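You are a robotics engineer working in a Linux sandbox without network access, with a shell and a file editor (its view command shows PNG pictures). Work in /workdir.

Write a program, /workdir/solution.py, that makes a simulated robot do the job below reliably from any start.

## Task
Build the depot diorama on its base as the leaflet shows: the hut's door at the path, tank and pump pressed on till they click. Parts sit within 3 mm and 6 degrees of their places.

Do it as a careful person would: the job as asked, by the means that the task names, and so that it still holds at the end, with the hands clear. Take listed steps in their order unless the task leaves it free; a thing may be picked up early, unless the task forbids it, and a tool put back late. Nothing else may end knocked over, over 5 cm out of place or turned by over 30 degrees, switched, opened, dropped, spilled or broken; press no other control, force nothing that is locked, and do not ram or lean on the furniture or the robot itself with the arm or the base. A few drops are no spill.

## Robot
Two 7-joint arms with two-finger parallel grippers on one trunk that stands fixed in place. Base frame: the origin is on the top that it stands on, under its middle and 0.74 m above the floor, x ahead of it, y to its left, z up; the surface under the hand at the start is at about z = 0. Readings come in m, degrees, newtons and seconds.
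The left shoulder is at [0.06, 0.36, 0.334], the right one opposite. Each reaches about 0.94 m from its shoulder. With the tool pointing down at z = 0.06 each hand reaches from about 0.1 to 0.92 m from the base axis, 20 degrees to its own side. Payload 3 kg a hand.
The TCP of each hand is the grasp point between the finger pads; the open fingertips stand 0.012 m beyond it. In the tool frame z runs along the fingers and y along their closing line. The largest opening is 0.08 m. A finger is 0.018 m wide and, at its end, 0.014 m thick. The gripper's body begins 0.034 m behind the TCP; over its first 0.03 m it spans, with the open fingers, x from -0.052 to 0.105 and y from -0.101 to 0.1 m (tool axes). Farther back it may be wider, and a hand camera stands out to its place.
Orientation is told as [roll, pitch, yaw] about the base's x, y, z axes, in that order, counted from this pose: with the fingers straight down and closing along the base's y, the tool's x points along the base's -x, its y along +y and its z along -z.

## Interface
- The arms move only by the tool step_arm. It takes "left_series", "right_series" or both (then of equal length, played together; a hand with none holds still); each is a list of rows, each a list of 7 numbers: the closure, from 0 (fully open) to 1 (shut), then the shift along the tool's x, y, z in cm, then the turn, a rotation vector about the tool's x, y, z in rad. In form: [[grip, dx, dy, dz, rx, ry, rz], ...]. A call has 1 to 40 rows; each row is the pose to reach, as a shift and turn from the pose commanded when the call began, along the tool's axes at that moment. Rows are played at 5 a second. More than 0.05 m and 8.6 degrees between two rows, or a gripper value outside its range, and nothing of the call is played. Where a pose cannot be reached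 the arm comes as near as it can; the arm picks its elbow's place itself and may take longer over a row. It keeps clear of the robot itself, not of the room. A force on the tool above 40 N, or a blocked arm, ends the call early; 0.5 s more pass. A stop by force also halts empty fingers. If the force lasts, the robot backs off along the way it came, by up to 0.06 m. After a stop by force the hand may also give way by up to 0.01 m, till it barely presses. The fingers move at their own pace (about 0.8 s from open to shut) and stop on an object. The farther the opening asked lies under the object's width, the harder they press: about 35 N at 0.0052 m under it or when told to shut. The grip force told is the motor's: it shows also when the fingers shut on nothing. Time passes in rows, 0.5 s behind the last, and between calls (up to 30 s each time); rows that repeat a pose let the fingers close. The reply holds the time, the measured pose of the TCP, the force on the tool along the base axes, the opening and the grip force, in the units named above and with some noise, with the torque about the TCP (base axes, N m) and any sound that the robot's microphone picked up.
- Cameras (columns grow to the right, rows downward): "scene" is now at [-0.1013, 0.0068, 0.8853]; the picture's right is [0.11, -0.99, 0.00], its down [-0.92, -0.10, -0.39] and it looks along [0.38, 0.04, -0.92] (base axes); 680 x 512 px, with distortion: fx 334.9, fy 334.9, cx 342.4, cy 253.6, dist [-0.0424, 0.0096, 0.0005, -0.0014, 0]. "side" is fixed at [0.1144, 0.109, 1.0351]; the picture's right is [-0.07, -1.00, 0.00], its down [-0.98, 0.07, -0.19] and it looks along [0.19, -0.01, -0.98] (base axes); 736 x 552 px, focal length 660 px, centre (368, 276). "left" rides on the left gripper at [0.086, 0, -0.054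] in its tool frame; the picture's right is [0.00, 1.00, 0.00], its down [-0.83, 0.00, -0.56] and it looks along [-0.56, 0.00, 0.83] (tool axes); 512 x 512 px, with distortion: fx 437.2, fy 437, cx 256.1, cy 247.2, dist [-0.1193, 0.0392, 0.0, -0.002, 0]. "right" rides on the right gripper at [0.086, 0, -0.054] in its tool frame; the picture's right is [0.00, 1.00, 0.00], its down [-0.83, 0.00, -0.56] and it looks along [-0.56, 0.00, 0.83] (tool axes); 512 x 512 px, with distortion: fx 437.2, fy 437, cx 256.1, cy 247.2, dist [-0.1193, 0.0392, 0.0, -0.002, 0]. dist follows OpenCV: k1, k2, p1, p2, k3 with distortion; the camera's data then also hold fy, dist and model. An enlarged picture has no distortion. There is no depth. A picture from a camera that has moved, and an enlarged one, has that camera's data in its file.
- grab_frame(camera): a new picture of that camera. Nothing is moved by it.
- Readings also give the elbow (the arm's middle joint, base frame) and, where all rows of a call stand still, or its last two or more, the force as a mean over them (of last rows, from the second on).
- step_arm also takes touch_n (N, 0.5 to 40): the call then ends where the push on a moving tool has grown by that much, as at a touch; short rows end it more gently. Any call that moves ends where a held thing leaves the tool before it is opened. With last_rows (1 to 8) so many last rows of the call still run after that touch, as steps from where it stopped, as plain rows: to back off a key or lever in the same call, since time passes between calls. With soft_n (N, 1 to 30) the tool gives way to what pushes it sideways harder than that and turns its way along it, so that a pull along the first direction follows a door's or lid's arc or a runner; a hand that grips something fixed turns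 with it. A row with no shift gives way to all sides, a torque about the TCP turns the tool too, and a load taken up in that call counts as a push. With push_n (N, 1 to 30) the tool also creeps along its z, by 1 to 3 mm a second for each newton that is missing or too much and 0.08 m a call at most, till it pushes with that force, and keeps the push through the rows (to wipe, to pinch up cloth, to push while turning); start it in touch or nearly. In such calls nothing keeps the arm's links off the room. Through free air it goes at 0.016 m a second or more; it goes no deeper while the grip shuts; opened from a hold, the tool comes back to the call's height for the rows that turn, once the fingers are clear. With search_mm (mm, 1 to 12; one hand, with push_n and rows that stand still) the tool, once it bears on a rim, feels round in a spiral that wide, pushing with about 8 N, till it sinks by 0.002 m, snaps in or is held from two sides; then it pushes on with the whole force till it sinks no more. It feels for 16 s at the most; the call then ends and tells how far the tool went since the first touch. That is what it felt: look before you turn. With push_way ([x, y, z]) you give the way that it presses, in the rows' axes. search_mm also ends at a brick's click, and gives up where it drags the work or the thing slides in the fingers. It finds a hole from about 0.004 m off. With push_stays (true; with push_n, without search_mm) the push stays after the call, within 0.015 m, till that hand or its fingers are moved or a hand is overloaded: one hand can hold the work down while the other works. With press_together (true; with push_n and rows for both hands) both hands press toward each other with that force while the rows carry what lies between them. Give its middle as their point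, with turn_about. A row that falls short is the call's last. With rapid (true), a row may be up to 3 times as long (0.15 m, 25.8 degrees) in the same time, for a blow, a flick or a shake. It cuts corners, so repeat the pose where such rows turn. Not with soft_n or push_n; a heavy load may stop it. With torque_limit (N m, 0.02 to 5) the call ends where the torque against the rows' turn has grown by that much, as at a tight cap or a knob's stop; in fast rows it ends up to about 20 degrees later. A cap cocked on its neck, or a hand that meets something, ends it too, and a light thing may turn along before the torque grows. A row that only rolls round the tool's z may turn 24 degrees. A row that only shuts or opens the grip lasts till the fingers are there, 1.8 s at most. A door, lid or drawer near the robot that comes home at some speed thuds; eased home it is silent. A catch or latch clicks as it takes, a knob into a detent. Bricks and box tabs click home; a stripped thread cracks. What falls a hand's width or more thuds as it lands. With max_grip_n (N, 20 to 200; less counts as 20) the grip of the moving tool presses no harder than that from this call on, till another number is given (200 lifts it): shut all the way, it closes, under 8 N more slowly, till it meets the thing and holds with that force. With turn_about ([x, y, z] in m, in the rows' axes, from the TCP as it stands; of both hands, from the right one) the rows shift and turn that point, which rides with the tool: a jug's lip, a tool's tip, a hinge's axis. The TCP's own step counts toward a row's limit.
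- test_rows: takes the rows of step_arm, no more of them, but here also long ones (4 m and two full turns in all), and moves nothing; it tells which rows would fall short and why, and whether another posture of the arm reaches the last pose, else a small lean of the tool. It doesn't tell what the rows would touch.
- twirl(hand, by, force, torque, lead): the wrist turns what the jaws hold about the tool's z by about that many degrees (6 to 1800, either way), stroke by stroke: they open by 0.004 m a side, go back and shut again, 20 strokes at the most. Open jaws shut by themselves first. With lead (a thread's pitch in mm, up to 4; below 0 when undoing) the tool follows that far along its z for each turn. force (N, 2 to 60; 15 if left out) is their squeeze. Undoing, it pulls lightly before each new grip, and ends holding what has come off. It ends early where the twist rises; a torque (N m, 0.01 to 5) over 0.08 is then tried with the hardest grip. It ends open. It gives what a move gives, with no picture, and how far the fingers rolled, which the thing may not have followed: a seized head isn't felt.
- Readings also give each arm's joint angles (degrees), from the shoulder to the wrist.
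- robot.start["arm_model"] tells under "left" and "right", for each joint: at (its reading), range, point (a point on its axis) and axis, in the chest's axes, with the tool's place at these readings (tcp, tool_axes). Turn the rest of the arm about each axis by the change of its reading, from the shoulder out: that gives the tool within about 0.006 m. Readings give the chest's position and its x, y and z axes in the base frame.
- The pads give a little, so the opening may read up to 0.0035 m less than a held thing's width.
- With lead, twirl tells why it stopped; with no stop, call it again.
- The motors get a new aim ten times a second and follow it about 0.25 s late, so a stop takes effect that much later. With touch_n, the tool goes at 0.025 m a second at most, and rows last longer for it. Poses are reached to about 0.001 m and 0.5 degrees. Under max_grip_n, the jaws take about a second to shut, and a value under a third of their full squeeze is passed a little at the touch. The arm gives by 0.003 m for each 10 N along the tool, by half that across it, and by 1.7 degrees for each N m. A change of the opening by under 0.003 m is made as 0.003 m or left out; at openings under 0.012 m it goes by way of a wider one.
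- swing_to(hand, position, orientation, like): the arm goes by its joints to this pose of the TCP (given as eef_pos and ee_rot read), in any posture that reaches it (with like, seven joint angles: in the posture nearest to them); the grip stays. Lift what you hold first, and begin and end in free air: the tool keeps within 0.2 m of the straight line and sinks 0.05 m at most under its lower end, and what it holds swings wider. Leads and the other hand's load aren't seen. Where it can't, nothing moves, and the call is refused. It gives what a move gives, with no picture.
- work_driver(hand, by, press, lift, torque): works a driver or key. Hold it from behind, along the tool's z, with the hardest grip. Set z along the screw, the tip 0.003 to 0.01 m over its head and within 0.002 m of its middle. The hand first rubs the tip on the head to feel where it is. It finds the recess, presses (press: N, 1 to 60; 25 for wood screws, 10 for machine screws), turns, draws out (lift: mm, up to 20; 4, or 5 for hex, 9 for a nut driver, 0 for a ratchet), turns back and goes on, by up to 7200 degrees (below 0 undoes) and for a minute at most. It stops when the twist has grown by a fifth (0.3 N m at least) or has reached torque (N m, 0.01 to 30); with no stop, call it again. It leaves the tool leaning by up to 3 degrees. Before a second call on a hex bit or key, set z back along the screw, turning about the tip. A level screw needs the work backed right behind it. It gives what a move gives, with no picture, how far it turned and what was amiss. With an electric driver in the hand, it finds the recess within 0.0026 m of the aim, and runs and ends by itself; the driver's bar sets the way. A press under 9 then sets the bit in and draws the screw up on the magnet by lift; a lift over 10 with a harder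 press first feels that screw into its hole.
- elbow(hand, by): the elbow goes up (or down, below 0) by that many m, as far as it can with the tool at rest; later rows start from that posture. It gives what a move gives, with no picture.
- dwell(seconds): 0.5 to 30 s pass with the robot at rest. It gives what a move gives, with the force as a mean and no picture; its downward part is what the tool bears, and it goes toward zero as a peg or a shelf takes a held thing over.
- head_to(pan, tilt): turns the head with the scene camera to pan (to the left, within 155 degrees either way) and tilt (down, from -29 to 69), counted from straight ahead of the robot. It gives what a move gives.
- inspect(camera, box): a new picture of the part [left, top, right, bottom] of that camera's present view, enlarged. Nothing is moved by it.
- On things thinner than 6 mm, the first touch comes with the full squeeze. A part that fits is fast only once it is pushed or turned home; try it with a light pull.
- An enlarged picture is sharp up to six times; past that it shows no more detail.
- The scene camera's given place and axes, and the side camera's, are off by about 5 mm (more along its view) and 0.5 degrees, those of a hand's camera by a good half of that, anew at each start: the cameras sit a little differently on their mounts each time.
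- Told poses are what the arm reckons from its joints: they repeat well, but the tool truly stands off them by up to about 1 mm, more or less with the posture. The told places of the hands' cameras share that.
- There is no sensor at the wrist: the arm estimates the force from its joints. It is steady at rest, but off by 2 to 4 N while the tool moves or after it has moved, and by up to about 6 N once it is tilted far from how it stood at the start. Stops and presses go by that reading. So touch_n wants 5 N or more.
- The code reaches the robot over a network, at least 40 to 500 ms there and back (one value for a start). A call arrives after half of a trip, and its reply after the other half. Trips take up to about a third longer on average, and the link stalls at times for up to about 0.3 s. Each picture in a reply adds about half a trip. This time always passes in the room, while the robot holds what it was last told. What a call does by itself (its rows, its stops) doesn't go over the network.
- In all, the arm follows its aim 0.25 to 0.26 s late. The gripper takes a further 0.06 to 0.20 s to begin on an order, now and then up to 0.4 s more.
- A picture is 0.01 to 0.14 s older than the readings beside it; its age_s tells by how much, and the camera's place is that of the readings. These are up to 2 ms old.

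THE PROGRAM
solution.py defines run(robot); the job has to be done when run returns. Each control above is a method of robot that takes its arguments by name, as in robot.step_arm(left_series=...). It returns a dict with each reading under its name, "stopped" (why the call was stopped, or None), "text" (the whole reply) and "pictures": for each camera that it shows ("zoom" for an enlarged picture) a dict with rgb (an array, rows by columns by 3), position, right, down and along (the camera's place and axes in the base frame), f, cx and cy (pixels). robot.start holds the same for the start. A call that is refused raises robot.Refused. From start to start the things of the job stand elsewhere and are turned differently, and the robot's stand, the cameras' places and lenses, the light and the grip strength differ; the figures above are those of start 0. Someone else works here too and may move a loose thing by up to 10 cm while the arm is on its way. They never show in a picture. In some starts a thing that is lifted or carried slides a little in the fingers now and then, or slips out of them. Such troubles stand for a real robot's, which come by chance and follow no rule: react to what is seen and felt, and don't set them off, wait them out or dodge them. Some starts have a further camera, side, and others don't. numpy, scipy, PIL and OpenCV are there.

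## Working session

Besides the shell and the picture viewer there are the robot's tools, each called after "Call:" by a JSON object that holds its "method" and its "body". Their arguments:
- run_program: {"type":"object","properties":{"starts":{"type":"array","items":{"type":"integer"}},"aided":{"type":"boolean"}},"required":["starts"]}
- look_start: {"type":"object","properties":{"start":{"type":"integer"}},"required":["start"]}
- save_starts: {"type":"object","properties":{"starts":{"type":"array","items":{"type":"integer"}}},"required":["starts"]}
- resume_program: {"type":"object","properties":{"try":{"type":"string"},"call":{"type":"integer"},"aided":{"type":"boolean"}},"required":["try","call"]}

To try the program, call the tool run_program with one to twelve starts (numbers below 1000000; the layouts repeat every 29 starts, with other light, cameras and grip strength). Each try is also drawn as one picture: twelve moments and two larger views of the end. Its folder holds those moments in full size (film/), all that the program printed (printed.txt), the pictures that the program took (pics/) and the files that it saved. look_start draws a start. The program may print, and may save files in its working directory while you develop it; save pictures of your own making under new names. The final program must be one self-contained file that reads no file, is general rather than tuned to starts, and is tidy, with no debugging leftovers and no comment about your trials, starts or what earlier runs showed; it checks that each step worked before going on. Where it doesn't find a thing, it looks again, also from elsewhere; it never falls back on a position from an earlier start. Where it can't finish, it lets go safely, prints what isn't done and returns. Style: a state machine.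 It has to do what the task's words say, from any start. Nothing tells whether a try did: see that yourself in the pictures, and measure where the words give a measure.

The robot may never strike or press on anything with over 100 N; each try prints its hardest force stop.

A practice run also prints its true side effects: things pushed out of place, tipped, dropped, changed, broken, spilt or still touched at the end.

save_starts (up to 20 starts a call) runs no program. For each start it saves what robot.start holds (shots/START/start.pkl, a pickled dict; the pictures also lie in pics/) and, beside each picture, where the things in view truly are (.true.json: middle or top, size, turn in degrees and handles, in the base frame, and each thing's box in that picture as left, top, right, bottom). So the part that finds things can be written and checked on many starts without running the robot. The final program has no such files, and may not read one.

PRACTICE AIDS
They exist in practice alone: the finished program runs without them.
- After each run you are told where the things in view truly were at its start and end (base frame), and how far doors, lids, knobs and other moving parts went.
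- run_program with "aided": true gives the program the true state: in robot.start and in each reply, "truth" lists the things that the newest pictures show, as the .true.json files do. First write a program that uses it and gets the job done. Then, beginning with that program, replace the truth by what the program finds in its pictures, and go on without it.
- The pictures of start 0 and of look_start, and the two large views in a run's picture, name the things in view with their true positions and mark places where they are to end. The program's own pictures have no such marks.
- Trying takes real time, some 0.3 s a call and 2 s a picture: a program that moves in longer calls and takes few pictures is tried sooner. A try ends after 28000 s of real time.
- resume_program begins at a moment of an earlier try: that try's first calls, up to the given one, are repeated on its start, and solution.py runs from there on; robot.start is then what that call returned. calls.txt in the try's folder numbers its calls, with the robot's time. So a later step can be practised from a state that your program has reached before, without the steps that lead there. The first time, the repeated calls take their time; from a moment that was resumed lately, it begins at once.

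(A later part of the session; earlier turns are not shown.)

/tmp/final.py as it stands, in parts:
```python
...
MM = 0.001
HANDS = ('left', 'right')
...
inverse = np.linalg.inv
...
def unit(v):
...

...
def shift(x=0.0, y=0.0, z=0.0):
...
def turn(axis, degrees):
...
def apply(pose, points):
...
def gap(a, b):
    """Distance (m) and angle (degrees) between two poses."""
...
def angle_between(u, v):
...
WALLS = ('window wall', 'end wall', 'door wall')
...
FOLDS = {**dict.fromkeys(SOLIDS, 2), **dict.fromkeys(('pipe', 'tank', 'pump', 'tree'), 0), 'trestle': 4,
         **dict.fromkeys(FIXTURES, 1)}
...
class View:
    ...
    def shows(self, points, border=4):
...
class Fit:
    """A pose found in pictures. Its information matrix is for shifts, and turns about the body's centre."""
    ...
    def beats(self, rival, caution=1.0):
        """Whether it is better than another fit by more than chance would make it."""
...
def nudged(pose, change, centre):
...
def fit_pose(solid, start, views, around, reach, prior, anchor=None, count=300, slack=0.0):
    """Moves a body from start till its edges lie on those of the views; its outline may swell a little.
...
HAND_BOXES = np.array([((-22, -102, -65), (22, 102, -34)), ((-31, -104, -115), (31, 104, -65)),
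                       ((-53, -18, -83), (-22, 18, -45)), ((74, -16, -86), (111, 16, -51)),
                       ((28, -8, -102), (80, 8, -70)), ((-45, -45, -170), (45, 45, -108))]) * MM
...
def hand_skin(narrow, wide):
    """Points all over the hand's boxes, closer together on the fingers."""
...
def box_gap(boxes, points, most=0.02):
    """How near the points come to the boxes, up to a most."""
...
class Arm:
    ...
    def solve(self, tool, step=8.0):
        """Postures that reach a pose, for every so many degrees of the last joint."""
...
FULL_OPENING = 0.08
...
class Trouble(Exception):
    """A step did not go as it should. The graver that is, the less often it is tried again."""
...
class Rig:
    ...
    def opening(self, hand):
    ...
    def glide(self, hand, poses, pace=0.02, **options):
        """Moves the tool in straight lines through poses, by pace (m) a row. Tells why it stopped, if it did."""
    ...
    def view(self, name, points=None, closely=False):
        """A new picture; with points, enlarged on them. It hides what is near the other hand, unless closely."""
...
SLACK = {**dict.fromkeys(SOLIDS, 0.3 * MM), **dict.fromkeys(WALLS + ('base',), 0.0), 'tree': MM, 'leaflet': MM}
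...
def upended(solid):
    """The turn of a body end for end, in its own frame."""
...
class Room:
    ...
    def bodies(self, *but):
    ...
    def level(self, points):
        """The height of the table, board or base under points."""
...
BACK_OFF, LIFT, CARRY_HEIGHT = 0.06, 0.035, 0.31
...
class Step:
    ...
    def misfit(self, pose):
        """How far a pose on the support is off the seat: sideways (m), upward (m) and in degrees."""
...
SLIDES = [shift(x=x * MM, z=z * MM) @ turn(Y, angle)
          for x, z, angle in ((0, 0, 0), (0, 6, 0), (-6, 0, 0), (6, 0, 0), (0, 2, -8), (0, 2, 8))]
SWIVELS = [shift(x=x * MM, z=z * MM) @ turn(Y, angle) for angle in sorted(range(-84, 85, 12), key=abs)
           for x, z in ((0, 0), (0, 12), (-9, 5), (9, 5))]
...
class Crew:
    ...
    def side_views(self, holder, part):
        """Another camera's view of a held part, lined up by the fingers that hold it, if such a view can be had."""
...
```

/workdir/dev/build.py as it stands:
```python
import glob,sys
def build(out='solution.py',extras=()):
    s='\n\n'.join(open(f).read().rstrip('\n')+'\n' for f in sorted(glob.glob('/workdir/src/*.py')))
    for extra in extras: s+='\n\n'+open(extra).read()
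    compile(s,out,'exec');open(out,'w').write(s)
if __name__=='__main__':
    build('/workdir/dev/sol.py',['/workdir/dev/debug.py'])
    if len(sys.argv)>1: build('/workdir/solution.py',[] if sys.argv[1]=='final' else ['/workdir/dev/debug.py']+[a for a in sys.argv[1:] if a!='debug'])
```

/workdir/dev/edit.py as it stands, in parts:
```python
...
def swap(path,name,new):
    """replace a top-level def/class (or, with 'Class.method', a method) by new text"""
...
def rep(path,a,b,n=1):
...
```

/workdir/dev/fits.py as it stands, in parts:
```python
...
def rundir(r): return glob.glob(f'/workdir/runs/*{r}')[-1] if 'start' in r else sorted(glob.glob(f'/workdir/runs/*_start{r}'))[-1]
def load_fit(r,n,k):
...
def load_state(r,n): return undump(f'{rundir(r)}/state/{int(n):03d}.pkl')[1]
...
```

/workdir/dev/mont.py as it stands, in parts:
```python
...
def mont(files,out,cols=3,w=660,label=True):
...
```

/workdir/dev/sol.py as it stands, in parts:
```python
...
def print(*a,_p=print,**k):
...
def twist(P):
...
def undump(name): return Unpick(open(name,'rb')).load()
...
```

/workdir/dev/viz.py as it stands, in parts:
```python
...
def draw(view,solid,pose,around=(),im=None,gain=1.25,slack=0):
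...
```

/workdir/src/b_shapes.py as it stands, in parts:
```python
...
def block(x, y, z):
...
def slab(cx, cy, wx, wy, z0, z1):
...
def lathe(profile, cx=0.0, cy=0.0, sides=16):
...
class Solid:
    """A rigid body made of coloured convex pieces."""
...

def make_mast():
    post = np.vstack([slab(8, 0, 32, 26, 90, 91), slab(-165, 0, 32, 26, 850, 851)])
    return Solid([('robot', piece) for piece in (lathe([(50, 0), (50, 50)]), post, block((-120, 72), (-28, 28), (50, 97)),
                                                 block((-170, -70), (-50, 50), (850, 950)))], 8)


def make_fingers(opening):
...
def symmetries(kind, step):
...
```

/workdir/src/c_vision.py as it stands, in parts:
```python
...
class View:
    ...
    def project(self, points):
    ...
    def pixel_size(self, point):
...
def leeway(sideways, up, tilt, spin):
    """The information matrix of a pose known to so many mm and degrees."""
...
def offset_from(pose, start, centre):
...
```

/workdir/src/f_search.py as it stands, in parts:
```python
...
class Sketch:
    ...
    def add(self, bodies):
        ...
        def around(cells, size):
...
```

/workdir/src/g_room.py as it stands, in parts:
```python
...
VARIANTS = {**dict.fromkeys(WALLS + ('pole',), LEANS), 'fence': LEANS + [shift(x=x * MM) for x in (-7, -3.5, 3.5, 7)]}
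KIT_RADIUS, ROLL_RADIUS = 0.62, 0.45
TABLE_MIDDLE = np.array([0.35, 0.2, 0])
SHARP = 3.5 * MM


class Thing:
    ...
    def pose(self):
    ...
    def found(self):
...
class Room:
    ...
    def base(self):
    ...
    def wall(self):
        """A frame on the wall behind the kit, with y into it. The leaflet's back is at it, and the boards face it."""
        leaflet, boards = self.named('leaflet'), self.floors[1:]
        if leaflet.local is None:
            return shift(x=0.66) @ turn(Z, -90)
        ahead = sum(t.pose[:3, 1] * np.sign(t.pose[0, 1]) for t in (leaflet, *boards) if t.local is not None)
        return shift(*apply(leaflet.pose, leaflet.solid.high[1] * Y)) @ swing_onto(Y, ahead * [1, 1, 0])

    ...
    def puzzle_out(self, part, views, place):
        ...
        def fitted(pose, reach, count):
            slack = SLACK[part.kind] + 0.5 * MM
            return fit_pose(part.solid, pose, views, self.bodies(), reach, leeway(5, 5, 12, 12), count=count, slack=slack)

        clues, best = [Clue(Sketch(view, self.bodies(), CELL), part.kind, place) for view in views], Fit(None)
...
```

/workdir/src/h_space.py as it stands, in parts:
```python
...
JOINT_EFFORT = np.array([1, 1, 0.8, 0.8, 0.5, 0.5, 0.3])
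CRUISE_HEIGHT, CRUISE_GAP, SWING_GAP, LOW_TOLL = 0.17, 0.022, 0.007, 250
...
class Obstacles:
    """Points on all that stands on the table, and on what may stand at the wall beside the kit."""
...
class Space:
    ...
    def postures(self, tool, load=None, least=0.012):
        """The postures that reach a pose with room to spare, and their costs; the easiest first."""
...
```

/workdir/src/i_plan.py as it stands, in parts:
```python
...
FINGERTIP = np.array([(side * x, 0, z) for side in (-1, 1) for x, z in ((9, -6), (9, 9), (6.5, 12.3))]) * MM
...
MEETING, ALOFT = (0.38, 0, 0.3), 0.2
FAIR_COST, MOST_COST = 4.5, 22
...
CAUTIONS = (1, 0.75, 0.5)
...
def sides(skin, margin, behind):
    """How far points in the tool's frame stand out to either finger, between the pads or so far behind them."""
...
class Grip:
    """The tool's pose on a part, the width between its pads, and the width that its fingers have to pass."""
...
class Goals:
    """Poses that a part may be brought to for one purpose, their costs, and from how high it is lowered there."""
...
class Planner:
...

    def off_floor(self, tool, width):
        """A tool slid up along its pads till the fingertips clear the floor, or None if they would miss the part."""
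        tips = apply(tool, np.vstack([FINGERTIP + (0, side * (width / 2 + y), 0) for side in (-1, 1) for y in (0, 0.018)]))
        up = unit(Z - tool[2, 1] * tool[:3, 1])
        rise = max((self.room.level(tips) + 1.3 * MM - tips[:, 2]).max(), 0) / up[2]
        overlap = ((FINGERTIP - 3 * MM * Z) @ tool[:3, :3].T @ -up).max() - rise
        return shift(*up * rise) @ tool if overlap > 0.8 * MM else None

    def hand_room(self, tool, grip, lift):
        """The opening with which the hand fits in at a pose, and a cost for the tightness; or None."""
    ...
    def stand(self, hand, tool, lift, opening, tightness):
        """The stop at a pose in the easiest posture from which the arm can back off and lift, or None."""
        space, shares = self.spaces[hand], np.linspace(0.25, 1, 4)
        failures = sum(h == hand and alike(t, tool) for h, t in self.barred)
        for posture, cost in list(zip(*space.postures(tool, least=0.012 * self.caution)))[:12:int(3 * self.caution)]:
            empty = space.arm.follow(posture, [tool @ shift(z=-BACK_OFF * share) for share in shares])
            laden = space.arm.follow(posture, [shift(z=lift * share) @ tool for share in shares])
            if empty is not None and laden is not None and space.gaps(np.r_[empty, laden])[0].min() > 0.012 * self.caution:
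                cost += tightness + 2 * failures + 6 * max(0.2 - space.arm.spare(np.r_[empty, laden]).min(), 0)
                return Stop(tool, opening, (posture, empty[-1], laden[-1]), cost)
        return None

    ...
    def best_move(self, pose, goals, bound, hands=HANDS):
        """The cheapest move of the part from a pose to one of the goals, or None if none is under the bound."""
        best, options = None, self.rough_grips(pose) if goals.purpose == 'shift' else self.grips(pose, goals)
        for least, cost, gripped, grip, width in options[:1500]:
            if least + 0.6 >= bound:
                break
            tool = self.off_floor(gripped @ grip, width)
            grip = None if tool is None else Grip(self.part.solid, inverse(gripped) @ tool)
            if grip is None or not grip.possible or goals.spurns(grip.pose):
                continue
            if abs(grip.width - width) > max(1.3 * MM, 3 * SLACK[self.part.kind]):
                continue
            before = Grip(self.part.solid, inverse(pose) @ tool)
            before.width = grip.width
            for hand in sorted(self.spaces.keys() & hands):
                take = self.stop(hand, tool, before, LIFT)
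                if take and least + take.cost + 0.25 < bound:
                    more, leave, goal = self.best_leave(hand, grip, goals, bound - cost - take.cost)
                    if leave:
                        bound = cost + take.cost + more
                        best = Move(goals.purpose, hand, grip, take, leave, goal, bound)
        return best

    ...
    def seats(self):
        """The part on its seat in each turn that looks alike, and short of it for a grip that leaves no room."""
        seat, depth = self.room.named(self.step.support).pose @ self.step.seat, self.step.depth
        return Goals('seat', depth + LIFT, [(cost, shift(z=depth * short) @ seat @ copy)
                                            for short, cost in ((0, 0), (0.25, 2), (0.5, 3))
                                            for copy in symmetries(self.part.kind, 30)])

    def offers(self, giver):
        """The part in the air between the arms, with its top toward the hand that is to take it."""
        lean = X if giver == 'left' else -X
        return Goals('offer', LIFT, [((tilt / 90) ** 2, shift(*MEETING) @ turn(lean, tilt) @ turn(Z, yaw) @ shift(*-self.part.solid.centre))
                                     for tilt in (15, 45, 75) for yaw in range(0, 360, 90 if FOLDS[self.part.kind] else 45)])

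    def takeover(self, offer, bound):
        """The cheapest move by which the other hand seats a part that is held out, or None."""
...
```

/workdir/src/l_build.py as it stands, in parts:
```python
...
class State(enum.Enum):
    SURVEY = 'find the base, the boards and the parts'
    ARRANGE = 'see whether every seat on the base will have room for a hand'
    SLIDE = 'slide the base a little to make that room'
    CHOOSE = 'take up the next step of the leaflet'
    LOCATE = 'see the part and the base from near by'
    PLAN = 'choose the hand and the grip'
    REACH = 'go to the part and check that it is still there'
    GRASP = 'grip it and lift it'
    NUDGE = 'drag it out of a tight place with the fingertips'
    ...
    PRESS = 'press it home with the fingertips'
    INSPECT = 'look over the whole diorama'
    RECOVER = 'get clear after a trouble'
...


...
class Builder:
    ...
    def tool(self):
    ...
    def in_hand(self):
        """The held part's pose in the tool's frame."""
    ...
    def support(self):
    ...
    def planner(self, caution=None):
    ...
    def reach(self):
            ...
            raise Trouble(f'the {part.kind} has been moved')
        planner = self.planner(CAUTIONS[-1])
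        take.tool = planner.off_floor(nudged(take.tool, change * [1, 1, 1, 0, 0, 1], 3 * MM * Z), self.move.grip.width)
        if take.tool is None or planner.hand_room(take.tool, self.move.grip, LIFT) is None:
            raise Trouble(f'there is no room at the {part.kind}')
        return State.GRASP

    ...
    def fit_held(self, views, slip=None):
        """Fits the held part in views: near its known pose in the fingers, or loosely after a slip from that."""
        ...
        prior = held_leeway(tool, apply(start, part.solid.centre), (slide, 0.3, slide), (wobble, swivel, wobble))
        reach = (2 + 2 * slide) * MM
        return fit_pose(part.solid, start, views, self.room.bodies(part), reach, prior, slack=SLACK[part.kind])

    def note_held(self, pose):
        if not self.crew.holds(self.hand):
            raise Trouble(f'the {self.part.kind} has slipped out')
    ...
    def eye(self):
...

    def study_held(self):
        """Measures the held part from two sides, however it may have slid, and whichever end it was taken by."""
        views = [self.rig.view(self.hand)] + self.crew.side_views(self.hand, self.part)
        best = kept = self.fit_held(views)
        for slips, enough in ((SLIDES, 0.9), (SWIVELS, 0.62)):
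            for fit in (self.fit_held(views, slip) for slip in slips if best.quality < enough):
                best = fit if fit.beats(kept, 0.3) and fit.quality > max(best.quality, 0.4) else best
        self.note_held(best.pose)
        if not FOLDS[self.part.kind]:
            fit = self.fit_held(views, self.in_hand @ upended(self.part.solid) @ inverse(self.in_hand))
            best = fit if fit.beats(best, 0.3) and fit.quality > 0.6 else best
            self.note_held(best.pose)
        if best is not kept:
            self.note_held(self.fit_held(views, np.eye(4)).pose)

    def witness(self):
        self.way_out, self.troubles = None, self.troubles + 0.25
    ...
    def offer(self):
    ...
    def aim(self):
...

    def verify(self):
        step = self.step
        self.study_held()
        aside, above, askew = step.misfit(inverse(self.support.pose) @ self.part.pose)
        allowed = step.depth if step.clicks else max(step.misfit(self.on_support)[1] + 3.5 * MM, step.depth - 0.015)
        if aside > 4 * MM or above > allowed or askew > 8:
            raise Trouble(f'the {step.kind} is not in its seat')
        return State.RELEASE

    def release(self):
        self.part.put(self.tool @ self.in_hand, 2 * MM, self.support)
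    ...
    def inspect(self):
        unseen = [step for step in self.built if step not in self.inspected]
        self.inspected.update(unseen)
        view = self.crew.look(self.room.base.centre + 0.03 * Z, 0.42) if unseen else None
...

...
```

```bash
cd /workdir; cp -r src bak/src_027; cat dev/edit.py | head -30; cat > dev/tmp0.py <<'E'
from edit import *
L='/workdir/src/l_build.py';P='/workdir/src/i_plan.py'
rep(L,'''        reach = (2 + 2 * slide) * MM
        return fit_pose(part.solid, start, views, self.room.bodies(part), reach, prior, slack=SLACK[part.kind])
''','''        reach = (2 + 2 * slide) * MM
        fit = fit_pose(part.solid, start, views, self.room.bodies(part), reach, prior, slack=SLACK[part.kind])
        between_pads = sides(apply(inverse(tool) @ fit.pose, part.solid.skin), 2 * MM, 2 * MM).sum()
        return fit if between_pads > self.rig.opening(self.hand) - 3 * MM else Fit(start)
''')
swap(L,'Builder.study_held','''    def study_held(self):
        """Measures the held part from two sides, however it may have slid, and tells how well it shows."""
        views = [self.rig.view(self.hand)] + self.crew.side_views(self.hand, self.part)
        best = kept = self.fit_held(views)
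        for slips, enough in ((SLIDES, 0.9), (SWIVELS, 0.62)):
            for fit in (self.fit_held(views, slip) for slip in slips if best.quality < enough):
                best = fit if fit.beats(kept, 0.3) and fit.quality > max(best.quality, 0.4) else best
        self.note_held(best.pose)
        if not FOLDS[self.part.kind]:
            fit = self.fit_held(views, self.in_hand @ upended(self.part.solid) @ inverse(self.in_hand))
            best = fit if fit.beats(best, 0.3) and fit.quality > 0.6 else best
            self.note_held(best.pose)
        if best is not kept:
            self.note_held(self.fit_held(views, np.eye(4)).pose)
        return best.quality
''')
swap(L,'Builder.verify','''    def verify(self):
        step = self.step
        if self.study_held() < 0.55 and self.troubles < 3:
            raise Trouble(f'the {step.kind} does not show in its seat')
        aside, above, askew = step.misfit(inverse(self.support.pose) @ self.part.pose)
        allowed = step.depth if step.clicks else max(step.misfit(self.on_support)[1] + 3.5 * MM, step.depth - 0.015)
        if aside > 4 * MM or above > allowed or askew > 8:
            raise Trouble(f'the {step.kind} is not in its seat')
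        return State.RELEASE
''')
rep(L,'''        unseen = [step for step in self.built if step not in self.inspected]
''','''        exposed = [step for step in self.built if not step.clicks and step.kind not in WALLS]
        unseen = [step for step in exposed if step not in self.inspected]
''')
rep(L,"INSPECT = 'look over the whole diorama'","INSPECT = 'see that no later step has knocked a part out'")
swap(P,'Planner.off_floor','''    def off_floor(self, tool, width):
        """A tool slid up along its pads till the fingertips clear the floor, and how far they then pass its aim."""
        tips = apply(tool, np.vstack([FINGERTIP + side * (width / 2 + y) * Y for side in (-1, 1) for y in (0, 0.018)]))
        up = unit(Z - tool[2, 1] * tool[:3, 1])
        rise = max((self.room.level(tips) + 1.3 * MM - tips[:, 2]).max(), 0) / up[2]
        return shift(*up * rise) @ tool, ((FINGERTIP - 3 * MM * Z) @ tool[:3, :3].T @ -up).max() - rise
''')
rep(P,'''            tool = self.off_floor(gripped @ grip, width)
            grip = None if tool is None else Grip(self.part.solid, inverse(gripped) @ tool)
''','''            tool, bite = self.off_floor(gripped @ grip, width)
            shallow = 0 if FOLDS[self.part.kind] else 1.5 * max(3 - bite / MM, 0)
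            least, cost = least + shallow, cost + shallow
            grip = Grip(self.part.solid, inverse(gripped) @ tool) if bite > 0.8 * MM else None
''')
rep(L,'''        planner = self.planner(CAUTIONS[-1])
        take.tool = planner.off_floor(nudged(take.tool, change * [1, 1, 1, 0, 0, 1], 3 * MM * Z), self.move.grip.width)
        if take.tool is None or planner.hand_room(take.tool, self.move.grip, LIFT) is None:
''','''        planner, grip = self.planner(CAUTIONS[-1]), self.move.grip
        take.tool = planner.off_floor(nudged(take.tool, change * [1, 1, 1, 0, 0, 1], 3 * MM * Z), grip.width)[0]
        if planner.hand_room(take.tool, grip, LIFT) is None:
''')
E
cd dev; python3 tmp0.py; python3 build.py; cat > t_study.py <<'E'
"""python3 t_study.py RUN:n ... = study_held again on the logged views"""
from fits import *
ims=[]
for a in sys.argv[1:]:
    r,n=a.split(':');b=load_state(r,n);fs=undump(f'{rundir(r)}/state/{int(n):03d}_fits.pkl')
    f=load_fit(r,n,len(fs)-1);v=f['views']
    b.rig.view=lambda *a,**k:v[0];b.crew.side_views=lambda *a:v[1:]
    h=b.in_hand;q=b.study_held();print(a,b.part.kind,round(q,2),twist(b.in_hand@inverse(h)),((b.in_hand-h)[:3,3]*1000).round(1))
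    ims+=[draw(x,b.part.solid,b.part.pose,f['around'],slack=SLACK[b.part.kind]) for x in v]
mont(ims,'/tmp/o.png',4,380)
E
python3 t_study.py 30:65 44:63 44:66 42:76 41:118
```

```text
import re
def swap(path,name,new):
    """replace a top-level def/class (or, with 'Class.method', a method) by new text"""
    s=open(path).read()
    if '.' in name:
        c,m=name.split('.');a=re.search(rf'^class {c}\b',s,re.M).start()
        k=re.compile(rf'^(    @\w+\n)?    def {m}\(',re.M).search(s,a);e=re.compile(r'^(?:    def |    @|\S)',re.M).search(s,k.end())
    else:
        k=re.search(rf'^(def|class) {name}\b',s,re.M);e=re.compile(r'^\S',re.M).search(s,k.end())
    end=e.start() if e else len(s);old=s[k.start():end];tail=old[len(old.rstrip('\n')):]
    open(path,'w').write(s[:k.start()]+(new.strip('\n')+tail if new.strip() else '')+s[end:])
def rep(path,a,b,n=1):
    s=open(path).read();assert s.count(a)==n,(s.count(a),a);open(path,'w').write(s.replace(a,b))
30:65 pipe 0.43 [ 0.26 -0.   -0.14]mm [-0.05  0.04 -0.01]deg [ 0.3  0.  -0.1]
44:63 pipe 0.89 [ 0.53 -0.01 -0.  ]mm [ -0.22  -2.18 -13.04]deg [-1.6 -5.7  1. ]
44:66 pipe 0.72 [-0.33  0.01  0.03]mm [ 2.86 -0.99 -2.92]deg [-1.1 -2.7  0.2]
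42:76 pipe 0.77 [-2.23 -0.33  1.33]mm [-1.02  4.18 14.43]deg [ 0.3 -7.3  3.5]
41:118 pump 0.11 [0.05 0.11 0.1 ]mm [ 0.19  2.02 -2.71]deg [-0.6  0.6  0.4]
```

```bash
cd /workdir; awk 'length>120{print FILENAME":"FNR": "$0}' src/*.py | sed 's/src\///; s/:  */: /'
```

```text
b_shapes.py:289: return Solid([('robot', piece) for piece in (lathe([(50, 0), (50, 50)]), post, block((-120, 72), (-28, 28), (50, 97)),
c_vision.py:230: change = np.linalg.solve(information + known, pull - known @ np.r_[offset_from(pose, anchor, solid.centre), swelling])
f_search.py:140: slid = np.r_[cells, rim] + (self.view.project(centre + moves) - self.view.project(centre))[:, None] / self.stride
f_search.py:158: promise = np.maximum(promise, sum(np.tanh(around(votes[m], width) / shares[m] ** 2) * shares[m] / shares.sum()
g_room.py:161: """A pose slid along the line of sight till it rests on its floor, unless it is known to lie on something else."""
g_room.py:212: if not fixture and (view.camera.name not in HANDS or thing.solid.radius < 22 * view.pixel_size(thing.centre)):
g_room.py:289: return fit_pose(part.solid, pose, views, self.bodies(), reach, leeway(5, 5, 12, 12), count=count, slack=slack)
h_space.py:146: under = np.mean([np.maximum(share * low + (1 - share) * low[:, None], 0) for share in np.arange(0.05, 1, 0.1)], 0)
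h_space.py:157: found.append(tries[np.argmax(np.minimum(gaps, 0.05) + np.minimum(halfway, 0.03) + 0.2 * np.minimum(lowest, CRUISE_HEIGHT))])
h_space.py:168: vias += [end + np.radians([0, -lift, 0, stretch, 0, 0, 0]) for lift, stretch in ((12, 0), (25, 0), (8, 12), (15, 25))]
h_space.py:197: if np.linalg.norm(places[1] - places[::2].mean(0)) < 0.04 and (np.abs(b - a) * np.maximum(JOINT_EFFORT, 0.45)).max() < longest:
i_plan.py:68: self.possible = self.girth < FULL_OPENING - 4 * MM and box_gap(HAND_BOXES, skin) > 3 * MM and box_gap(shanks, skin) > 0
i_plan.py:116: self.obstacles = Obstacles(room, (part,), [apply(offer.leave.tool, hand_skin(offer.grip.width, offer.leave.opening))])
i_plan.py:206: if empty is not None and laden is not None and space.gaps(np.r_[empty, laden])[0].min() > 0.012 * self.caution:
i_plan.py:289: return Goals('offer', LIFT, [((tilt / 90) ** 2, shift(*MEETING) @ turn(lean, tilt) @ turn(Z, yaw) @ shift(*-self.part.solid.centre))
i_plan.py:290: for tilt in (15, 45, 75) for yaw in range(0, 360, 90 if FOLDS[self.part.kind] else 45)])
j_steps.py:15: turns = [gap(there, copy)[1] for copy in symmetries(self.kind, 360)] if FOLDS[self.kind] else [angle_between(there[:3, 2], Z)]
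l_build.py:102: self.move = pose is not None and self.planner().best_move(base.pose, Goals('seat', LIFT, [(0, pose)]), MOST_COST)
l_build.py:108: stopped = self.rig.glide(self.hand, [shift(z=tool[2, 3] - pose[2, 3]) @ pose for pose in way], pace=0.004, touch_n=30)
l_build.py:156: rig.glide(hand, [pressed, pressed, self.move.leave.tool @ inverse(take.tool) @ pressed], pace=0.004, touch_n=14)
l_build.py:173: fit = fit_pose(part.solid, planned, [view], self.room.bodies(part), 4 * MM, leeway(1, 1, 2, 2), slack=SLACK[part.kind])
```

```bash
cd /workdir; cat > dev/tmp0.py <<'E'
from edit import *
S='/workdir/src/'
swap(S+'b_shapes.py','make_mast','''def make_mast():
    foot, bracket = lathe([(50, 0), (50, 50)]), block((-120, 72), (-28, 28), (50, 97))
    post = np.vstack([slab(8, 0, 32, 26, 90, 91), slab(-165, 0, 32, 26, 850, 851)])
    head = block((-170, -70), (-50, 50), (850, 950))
    return Solid([('robot', piece) for piece in (foot, post, bracket, head)], 8)
''')
rep(S+'c_vision.py','''            change = np.linalg.solve(information + known, pull - known @ np.r_[offset_from(pose, anchor, solid.centre), swelling])
''','''            drift = np.r_[offset_from(pose, anchor, solid.centre), swelling]
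            change = np.linalg.solve(information + known, pull - known @ drift)
''')
rep(S+'f_search.py','''        slid = np.r_[cells, rim] + (self.view.project(centre + moves) - self.view.project(centre))[:, None] / self.stride
        slid = np.clip(slid.round().astype(int) + 1, 0, np.add(self.shape[::-1], 1))
''','''        steps = (self.view.project(centre + moves) - self.view.project(centre)) / self.stride
        slid = np.clip((np.r_[cells, rim] + steps[:, None]).round().astype(int) + 1, 0, np.add(self.shape[::-1], 1))
''')
rep(S+'f_search.py','''            promise = np.maximum(promise, sum(np.tanh(around(votes[m], width) / shares[m] ** 2) * shares[m] / shares.sum()
                                              for m in set(materials)))
''','''            present = sum(np.tanh(around(votes[m], width) / shares[m] ** 2) * shares[m] for m in set(materials))
            promise = np.maximum(promise, present / max(shares.sum(), 1e-9))
''')
G=S+'g_room.py'
rep(G,'"""A pose slid along the line of sight till it rests on its floor, unless it is known to lie on something else."""','"""A pose slid along the line of sight till it rests on its floor, unless it is known to lie higher up."""')
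rep(G,'''            if not fixture and (view.camera.name not in HANDS or thing.solid.radius < 22 * view.pixel_size(thing.centre)):
''','''            tiny = thing.solid.radius < 22 * view.pixel_size(thing.centre)
            if not fixture and (tiny or view.camera.name not in HANDS):
''')
rep(G,'''            slack = SLACK[part.kind] + 0.5 * MM
            return fit_pose(part.solid, pose, views, self.bodies(), reach, leeway(5, 5, 12, 12), count=count, slack=slack)
''','''            prior, slack = leeway(5, 5, 12, 12), SLACK[part.kind] + 0.5 * MM
            return fit_pose(part.solid, pose, views, self.bodies(), reach, prior, count=count, slack=slack)
''')
rep(G,'''KIT_RADIUS, ROLL_RADIUS = 0.62, 0.45
TABLE_MIDDLE = np.array([0.35, 0.2, 0])
SHARP = 3.5 * MM
''','''KIT_RADIUS = 0.62  # how far from the base the kit is looked for
ROLL_RADIUS = 0.45  # how far a fallen part may roll
TABLE_MIDDLE = np.array([0.35, 0.2, 0])  # where a search begins while nothing has been seen
BLIND_REACH = 0.66  # how far ahead the arms go while the wall hasn't been seen
SHARP = 3.5 * MM  # the most blur with which a hand sets out for a thing
''')
rep(G,'shift(x=0.66)','shift(x=BLIND_REACH)')
H=S+'h_space.py'
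rep(H,'''        under = np.mean([np.maximum(share * low + (1 - share) * low[:, None], 0) for share in np.arange(0.05, 1, 0.1)], 0)
''','''        shares = np.arange(0.05, 1, 0.1)
        under = np.mean([np.maximum(share * low + (1 - share) * low[:, None], 0) for share in shares], 0)
''')
rep(H,'''            found.append(tries[np.argmax(np.minimum(gaps, 0.05) + np.minimum(halfway, 0.03) + 0.2 * np.minimum(lowest, CRUISE_HEIGHT))])
''','''            room = np.minimum(gaps, 0.05) + np.minimum(halfway, 0.03) + 0.2 * np.minimum(lowest, CRUISE_HEIGHT)
            found.append(tries[room.argmax()])
''')
rep(H,'''            vias += [end + np.radians([0, -lift, 0, stretch, 0, 0, 0]) for lift, stretch in ((12, 0), (25, 0), (8, 12), (15, 25))]
''','''            vias += [end + np.radians([0, -lift, 0, stretch, 0, 0, 0])
                     for lift, stretch in ((12, 0), (25, 0), (8, 12), (15, 25))]
''')
rep(H,'''        if np.linalg.norm(places[1] - places[::2].mean(0)) < 0.04 and (np.abs(b - a) * np.maximum(JOINT_EFFORT, 0.45)).max() < longest:
''','''        bulge = np.linalg.norm(places[1] - places[::2].mean(0))
        if bulge < 0.04 and (np.abs(b - a) * np.maximum(JOINT_EFFORT, 0.45)).max() < longest:
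''')
P=S+'i_plan.py'
rep(P,'''        self.possible = self.girth < FULL_OPENING - 4 * MM and box_gap(HAND_BOXES, skin) > 3 * MM and box_gap(shanks, skin) > 0
''','''        self.possible = (self.girth < FULL_OPENING - 4 * MM
                         and box_gap(HAND_BOXES, skin) > 3 * MM and box_gap(shanks, skin) > 0)
''')
rep(P,'''            self.obstacles = Obstacles(room, (part,), [apply(offer.leave.tool, hand_skin(offer.grip.width, offer.leave.opening))])
''','''            giver = apply(offer.leave.tool, hand_skin(offer.grip.width, offer.leave.opening))
            self.obstacles = Obstacles(room, (part,), [giver])
''')
rep(P,'''        space, shares = self.spaces[hand], np.linspace(0.25, 1, 4)
''','''        space, shares, least = self.spaces[hand], np.linspace(0.25, 1, 4), 0.012 * self.caution
''')
rep(P,'space.postures(tool, least=0.012 * self.caution)','space.postures(tool, least=least)')
rep(P,'[0].min() > 0.012 * self.caution:','[0].min() > least:')
swap(P,'Planner.offers','''    def offers(self, giver):
        """The part in the air between the arms, with its top toward the hand that is to take it."""
        lean, centred = X if giver == 'left' else -X, shift(*-self.part.solid.centre)
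        yaws = range(0, 360, 90 if FOLDS[self.part.kind] else 45)
        return Goals('offer', LIFT, [((tilt / 90) ** 2, shift(*MEETING) @ turn(lean, tilt) @ turn(Z, yaw) @ centred)
                                     for tilt in (15, 45, 75) for yaw in yaws])
''')
rep(S+'j_steps.py','''        turns = [gap(there, copy)[1] for copy in symmetries(self.kind, 360)] if FOLDS[self.kind] else [angle_between(there[:3, 2], Z)]
        return np.linalg.norm(way[:2]), way[2], min(turns)
''','''        askew = min(gap(there, twin)[1] for twin in symmetries(self.kind, 360))
        return np.linalg.norm(way[:2]), way[2], askew if FOLDS[self.kind] else angle_between(there[:3, 2], Z)
''')
rep(P,'''seat @ copy)''','''seat @ twin)''');rep(P,'for copy in symmetries','for twin in symmetries')
L=S+'l_build.py'
rep(L,'''        self.move = pose is not None and self.planner().best_move(base.pose, Goals('seat', LIFT, [(0, pose)]), MOST_COST)
''','''        if pose is None:
            return State.CHOOSE
        self.move = self.planner().best_move(base.pose, Goals('seat', LIFT, [(0, pose)]), MOST_COST)
''')
rep(L,'''        stopped = self.rig.glide(self.hand, [shift(z=tool[2, 3] - pose[2, 3]) @ pose for pose in way], pace=0.004, touch_n=30)
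''','''        way = [shift(z=tool[2, 3] - pose[2, 3]) @ pose for pose in way]
        stopped = self.rig.glide(self.hand, way, pace=0.004, touch_n=30)
''')
rep(L,'''            rig.glide(hand, [pressed, pressed, self.move.leave.tool @ inverse(take.tool) @ pressed], pace=0.004, touch_n=14)
''','''            dragged = self.move.leave.tool @ inverse(take.tool) @ pressed
            rig.glide(hand, [pressed, pressed, dragged], pace=0.004, touch_n=14)
''')
rep(L,'''            fit = fit_pose(part.solid, planned, [view], self.room.bodies(part), 4 * MM, leeway(1, 1, 2, 2), slack=SLACK[part.kind])
''','''            fit = fit_pose(part.solid, planned, [view], self.room.bodies(part), 4 * MM, leeway(1, 1, 2, 2),
                           slack=SLACK[part.kind])
''')
E
cd dev; python3 tmp0.py; python3 build.py; python3 lint.py; awk 'length>120' ../src/*.py | wc -l; cat worlds.py
```

```text
unused globals ['_']
unused attrs ['gravity']
long lines 0 of 3005
0
"""Rooms for the 29 layouts from the saved truth (planner tests)."""
from viz import *
import types
TRUTH=pickle.load(open('/workdir/dev/truth0.pkl','rb'))
def true_pose(t,az=0):
    R=turn(Z,t['yaw'])
    if t.get('tilt',0)>15: R=turn(Z,t['yaw']+az)@turn(Y,t['tilt'])
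    return frame(at=t['centre'])@R@shift(0,0,-t['size'][2]/2)
EXTRA={11:('roof',None),18:('roof',None),12:('leaflet',None)}
def world(s):
    st=pickle.load(open(f'/workdir/shots/{s}/start.pkl','rb'));rig=Rig(types.SimpleNamespace(start=st));room=Room(rig.arms)
    T=[t for t in TRUTH[s] if t['name'] in KIND];P={}
    for t in T: P.setdefault(KIND[t['name']],[]).append(t)
    def board(name,a,b):
        h=HOLDERS[name];u=np.subtract(P[h[a][0]][0]['centre'],np.mean([t['centre'] for t in P[h[b][0]]],0));hb=np.mean([x[1:] for x in h if x[0]==h[b][0]],0);v=np.subtract(h[a][1:],hb)
        R=turn(Z,np.degrees(np.arctan2(u[1],u[0])-np.arctan2(v[1],v[0])));c=P[h[a][0]][0]['centre']
        return shift(c[0],c[1])@R@shift(-h[a][1]*MM,-h[a][2]*MM)
    room.things[1].put(board('yard board',0,1),MM);room.things[2].put(board('hut board',0,2),MM)
    for th in room.things:
        if th.seen: continue
        if P.get(th.kind):
            t=P[th.kind].pop();best=None
            for az in ((95,275) if th.kind=='pipe' else (0,90,180,270)):
                p=true_pose(t,az);pts=apply(p,th.solid.skin[::7])
                d=min([.002]+[o.solid.distance(apply(inverse(o.pose),pts[pts[:,2]>.012])).min(initial=1) for o in room.things if o.seen]) if t.get('tilt',0)>15 and (pts[:,2]>.012).any() else 0
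                if best is None or d>best[0]+.001: best=d,p
            p=best[1]
            if th.kind not in FIXTURES: o=apply(p,th.solid.outer);p=shift(z=(room.level(o)-o[:,2]).max())@p
            if th.kind=='leaflet' and abs(t['yaw']+90)>45: p=p@turn(Z,-90 if abs(t['yaw'])<45 else 180)
            th.put(p,MM)
            if s==0 and th.kind=='pipe': th.put(pickle.load(open('/workdir/dev/W0.pkl','rb'))['pipe'],MM)
        else:
            fits=pickle.load(open('/workdir/dev/det.pkl','rb'))[s];p=[f[2] for f in fits if f[0]==th.kind][0]
            o=apply(p,th.solid.outer);th.put(shift(z=((room.level(o) if th.kind=='roof' else 0)-o[:,2]).max())@p,MM)
    return rig,room
def lean(T): return f"{angle_between(T[:3,2],-Z)*(1 if T[2,0]>=0 else -1):.0f}"
if __name__=='__main__':
    for s in map(int,sys.argv[1:]) if sys.argv[1:] else range(29):
        rig,room=world(s);line=f'{s}:';t0=time.time();tr=0;at=dict(PARK);nl=0;hands=''
        p=handier_base(rig,room,room.base.pose)
        if p is not None:
            m=Planner(rig,room,room.base,None,[]).best_move(room.base.pose,Goals('seat',LIFT,[(0,p)]),MOST_COST)
            line+=f' SLIDE {twist(inverse(room.base.pose)@p)} {m and round(m.cost,1)} {time.time()-t0:.0f}s;';room.base.put(p,MM)
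        for step in STEPS:
            part=room.loose(step.kind);seat=room.named(step.support).pose@step.seat
            offer=None
            for n in range(4):
                t1=time.time();pl=Planner(rig,room,part,step,[],offer);m=pl.plan();t1=time.time()-t1
                if m is None and not offer and (c:=pl.clearing()): line+=f' CLEAR {c[0].kind} {c[1].cost:.1f};';c[0].put(c[1].goal,MM);continue
                if m is None: line+=f' {step.kind} NONE';break
                hands+=m.hand[0]
                if m.cost>3.5 or m.purpose!='seat' or t1>8 or n: line+=f' {step.kind[:5]}{dict(seat="",rest="*",offer=">")[m.purpose]} {m.cost:.1f} {lean(m.take.tool)}/{lean(m.leave.tool)} w{m.grip.width*1000:.0f}{f" {t1:.0f}s" if t1>8 else ""};'
                t1=time.time();rival=offer.leave.posture if offer else PARK[other(m.hand)];full=Space(rig,m.hand,Obstacles(room),rival);at[other(m.hand)]=PARK[other(m.hand)]
                sp=Space(rig,m.hand,Obstacles(room,[part]),PARK[other(m.hand)])
                jobs=[(full,at[m.hand],m.take.empty,load_balls(m.take.opening)),(sp,m.take.laden,m.leave.laden,load_balls(m.grip.width,part.solid,inverse(m.grip.pose)))]
                if offer: jobs.append((Space(rig,offer.hand,Obstacles(room),m.take.posture),offer.leave.empty,PARK[offer.hand],load_balls(.03)))
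                for k,(S,a,b,l) in enumerate(jobs):
                    r=S.route(a,b,l)
                    if r is None: line+=f' NOROUTE({step.kind},{k})'
                    else: nl+=sum(len(S.legs(p,q)) for p,q in zip(r,r[1:]))
                at[m.hand]=m.leave.empty;tr+=time.time()-t1
                part.put(m.goal,MM);offer=m if m.purpose=='offer' else None
                if m.purpose=='seat': break
            part.put(seat,MM);part.built=True
        print(line,hands,f'legs {nl} {time.time()-t0:.0f}s (route {tr:.0f})',flush=True)
```

```bash
cd /workdir/dev; (timeout 560 python3 worlds.py 0 5 6 7 > /tmp/w1.txt 2>&1 &  timeout 560 python3 worlds.py 1 13 15 26 > /tmp/w2.txt 2>&1; wait); cat /tmp/w1.txt /tmp/w2.txt | cut -c1-300; python3 build.py debug
```

```text
0: pipe> 5.4 -24/-45 w10 8s; pipe 1.8 45/0 w17; pump> 8.7 37/53 w21; pump 2.5 50/-30 w19; lrlrrrlrllrlrrr legs 103 28s (route 2)
5: pipe 3.8 -18/67 w17; pump> 15.2 18/-38 w19 13s; pump 3.8 75/30 w19; llllllrrrlrlll legs 103 37s (route 2)
6: pipe> 5.9 28/38 w10; pipe 3.1 -82/-8 w17; pump* 4.4 10/9 w19 9s; pump> 5.5 9/-38 w18; pump 4.4 -52/-8 w19; fence 5.4 38/38 w6; lllllrlrrrrlrlrr legs 107 40s (route 2)
7: roof 5.1 53/53 w22; pipe 3.6 40/-45 w17; pump> 4.8 10/-38 w18; pump 3.0 67/23 w19; rrrrlrrllrrlrr legs 99 22s (route 2)
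1: end w 5.5 30/30 w5; pipe 4.3 -18/67 w17; pump> 4.5 9/-38 w18; pump 3.5 67/23 w19; llllllrrrlrrrr legs 107 31s (route 4)
13: door  4.3 15/15 w5; roof 4.6 53/53 w22; CLEAR trestle 2.0; pipe 7.8 -25/60 w17; fence 4.3 23/23 w6; fence 3.9 45/45 w6; lllllrrrrrrrl legs 105 26s (route 2)
15: roof 4.0 -8/-8 w22; pipe 6.2 33/-53 w17; pump> 4.6 1/-45 w18; pump 2.2 -45/0 w19; lrlrlrllrllrlr legs 106 18s (route 2)
26: SLIDE [ 7.25 37.3   0.  ]mm [  0.   0. -10.]deg 1.0 50s; pipe> 3.3 10/-30 w10; pipe 2.2 53/8 w17; pump> 5.3 2/-45 w18; pump 4.2 60/15 w19; fence 3.7 8/8 w6; lllllrlrrrlrlrr legs 96 71s (route 2)
```

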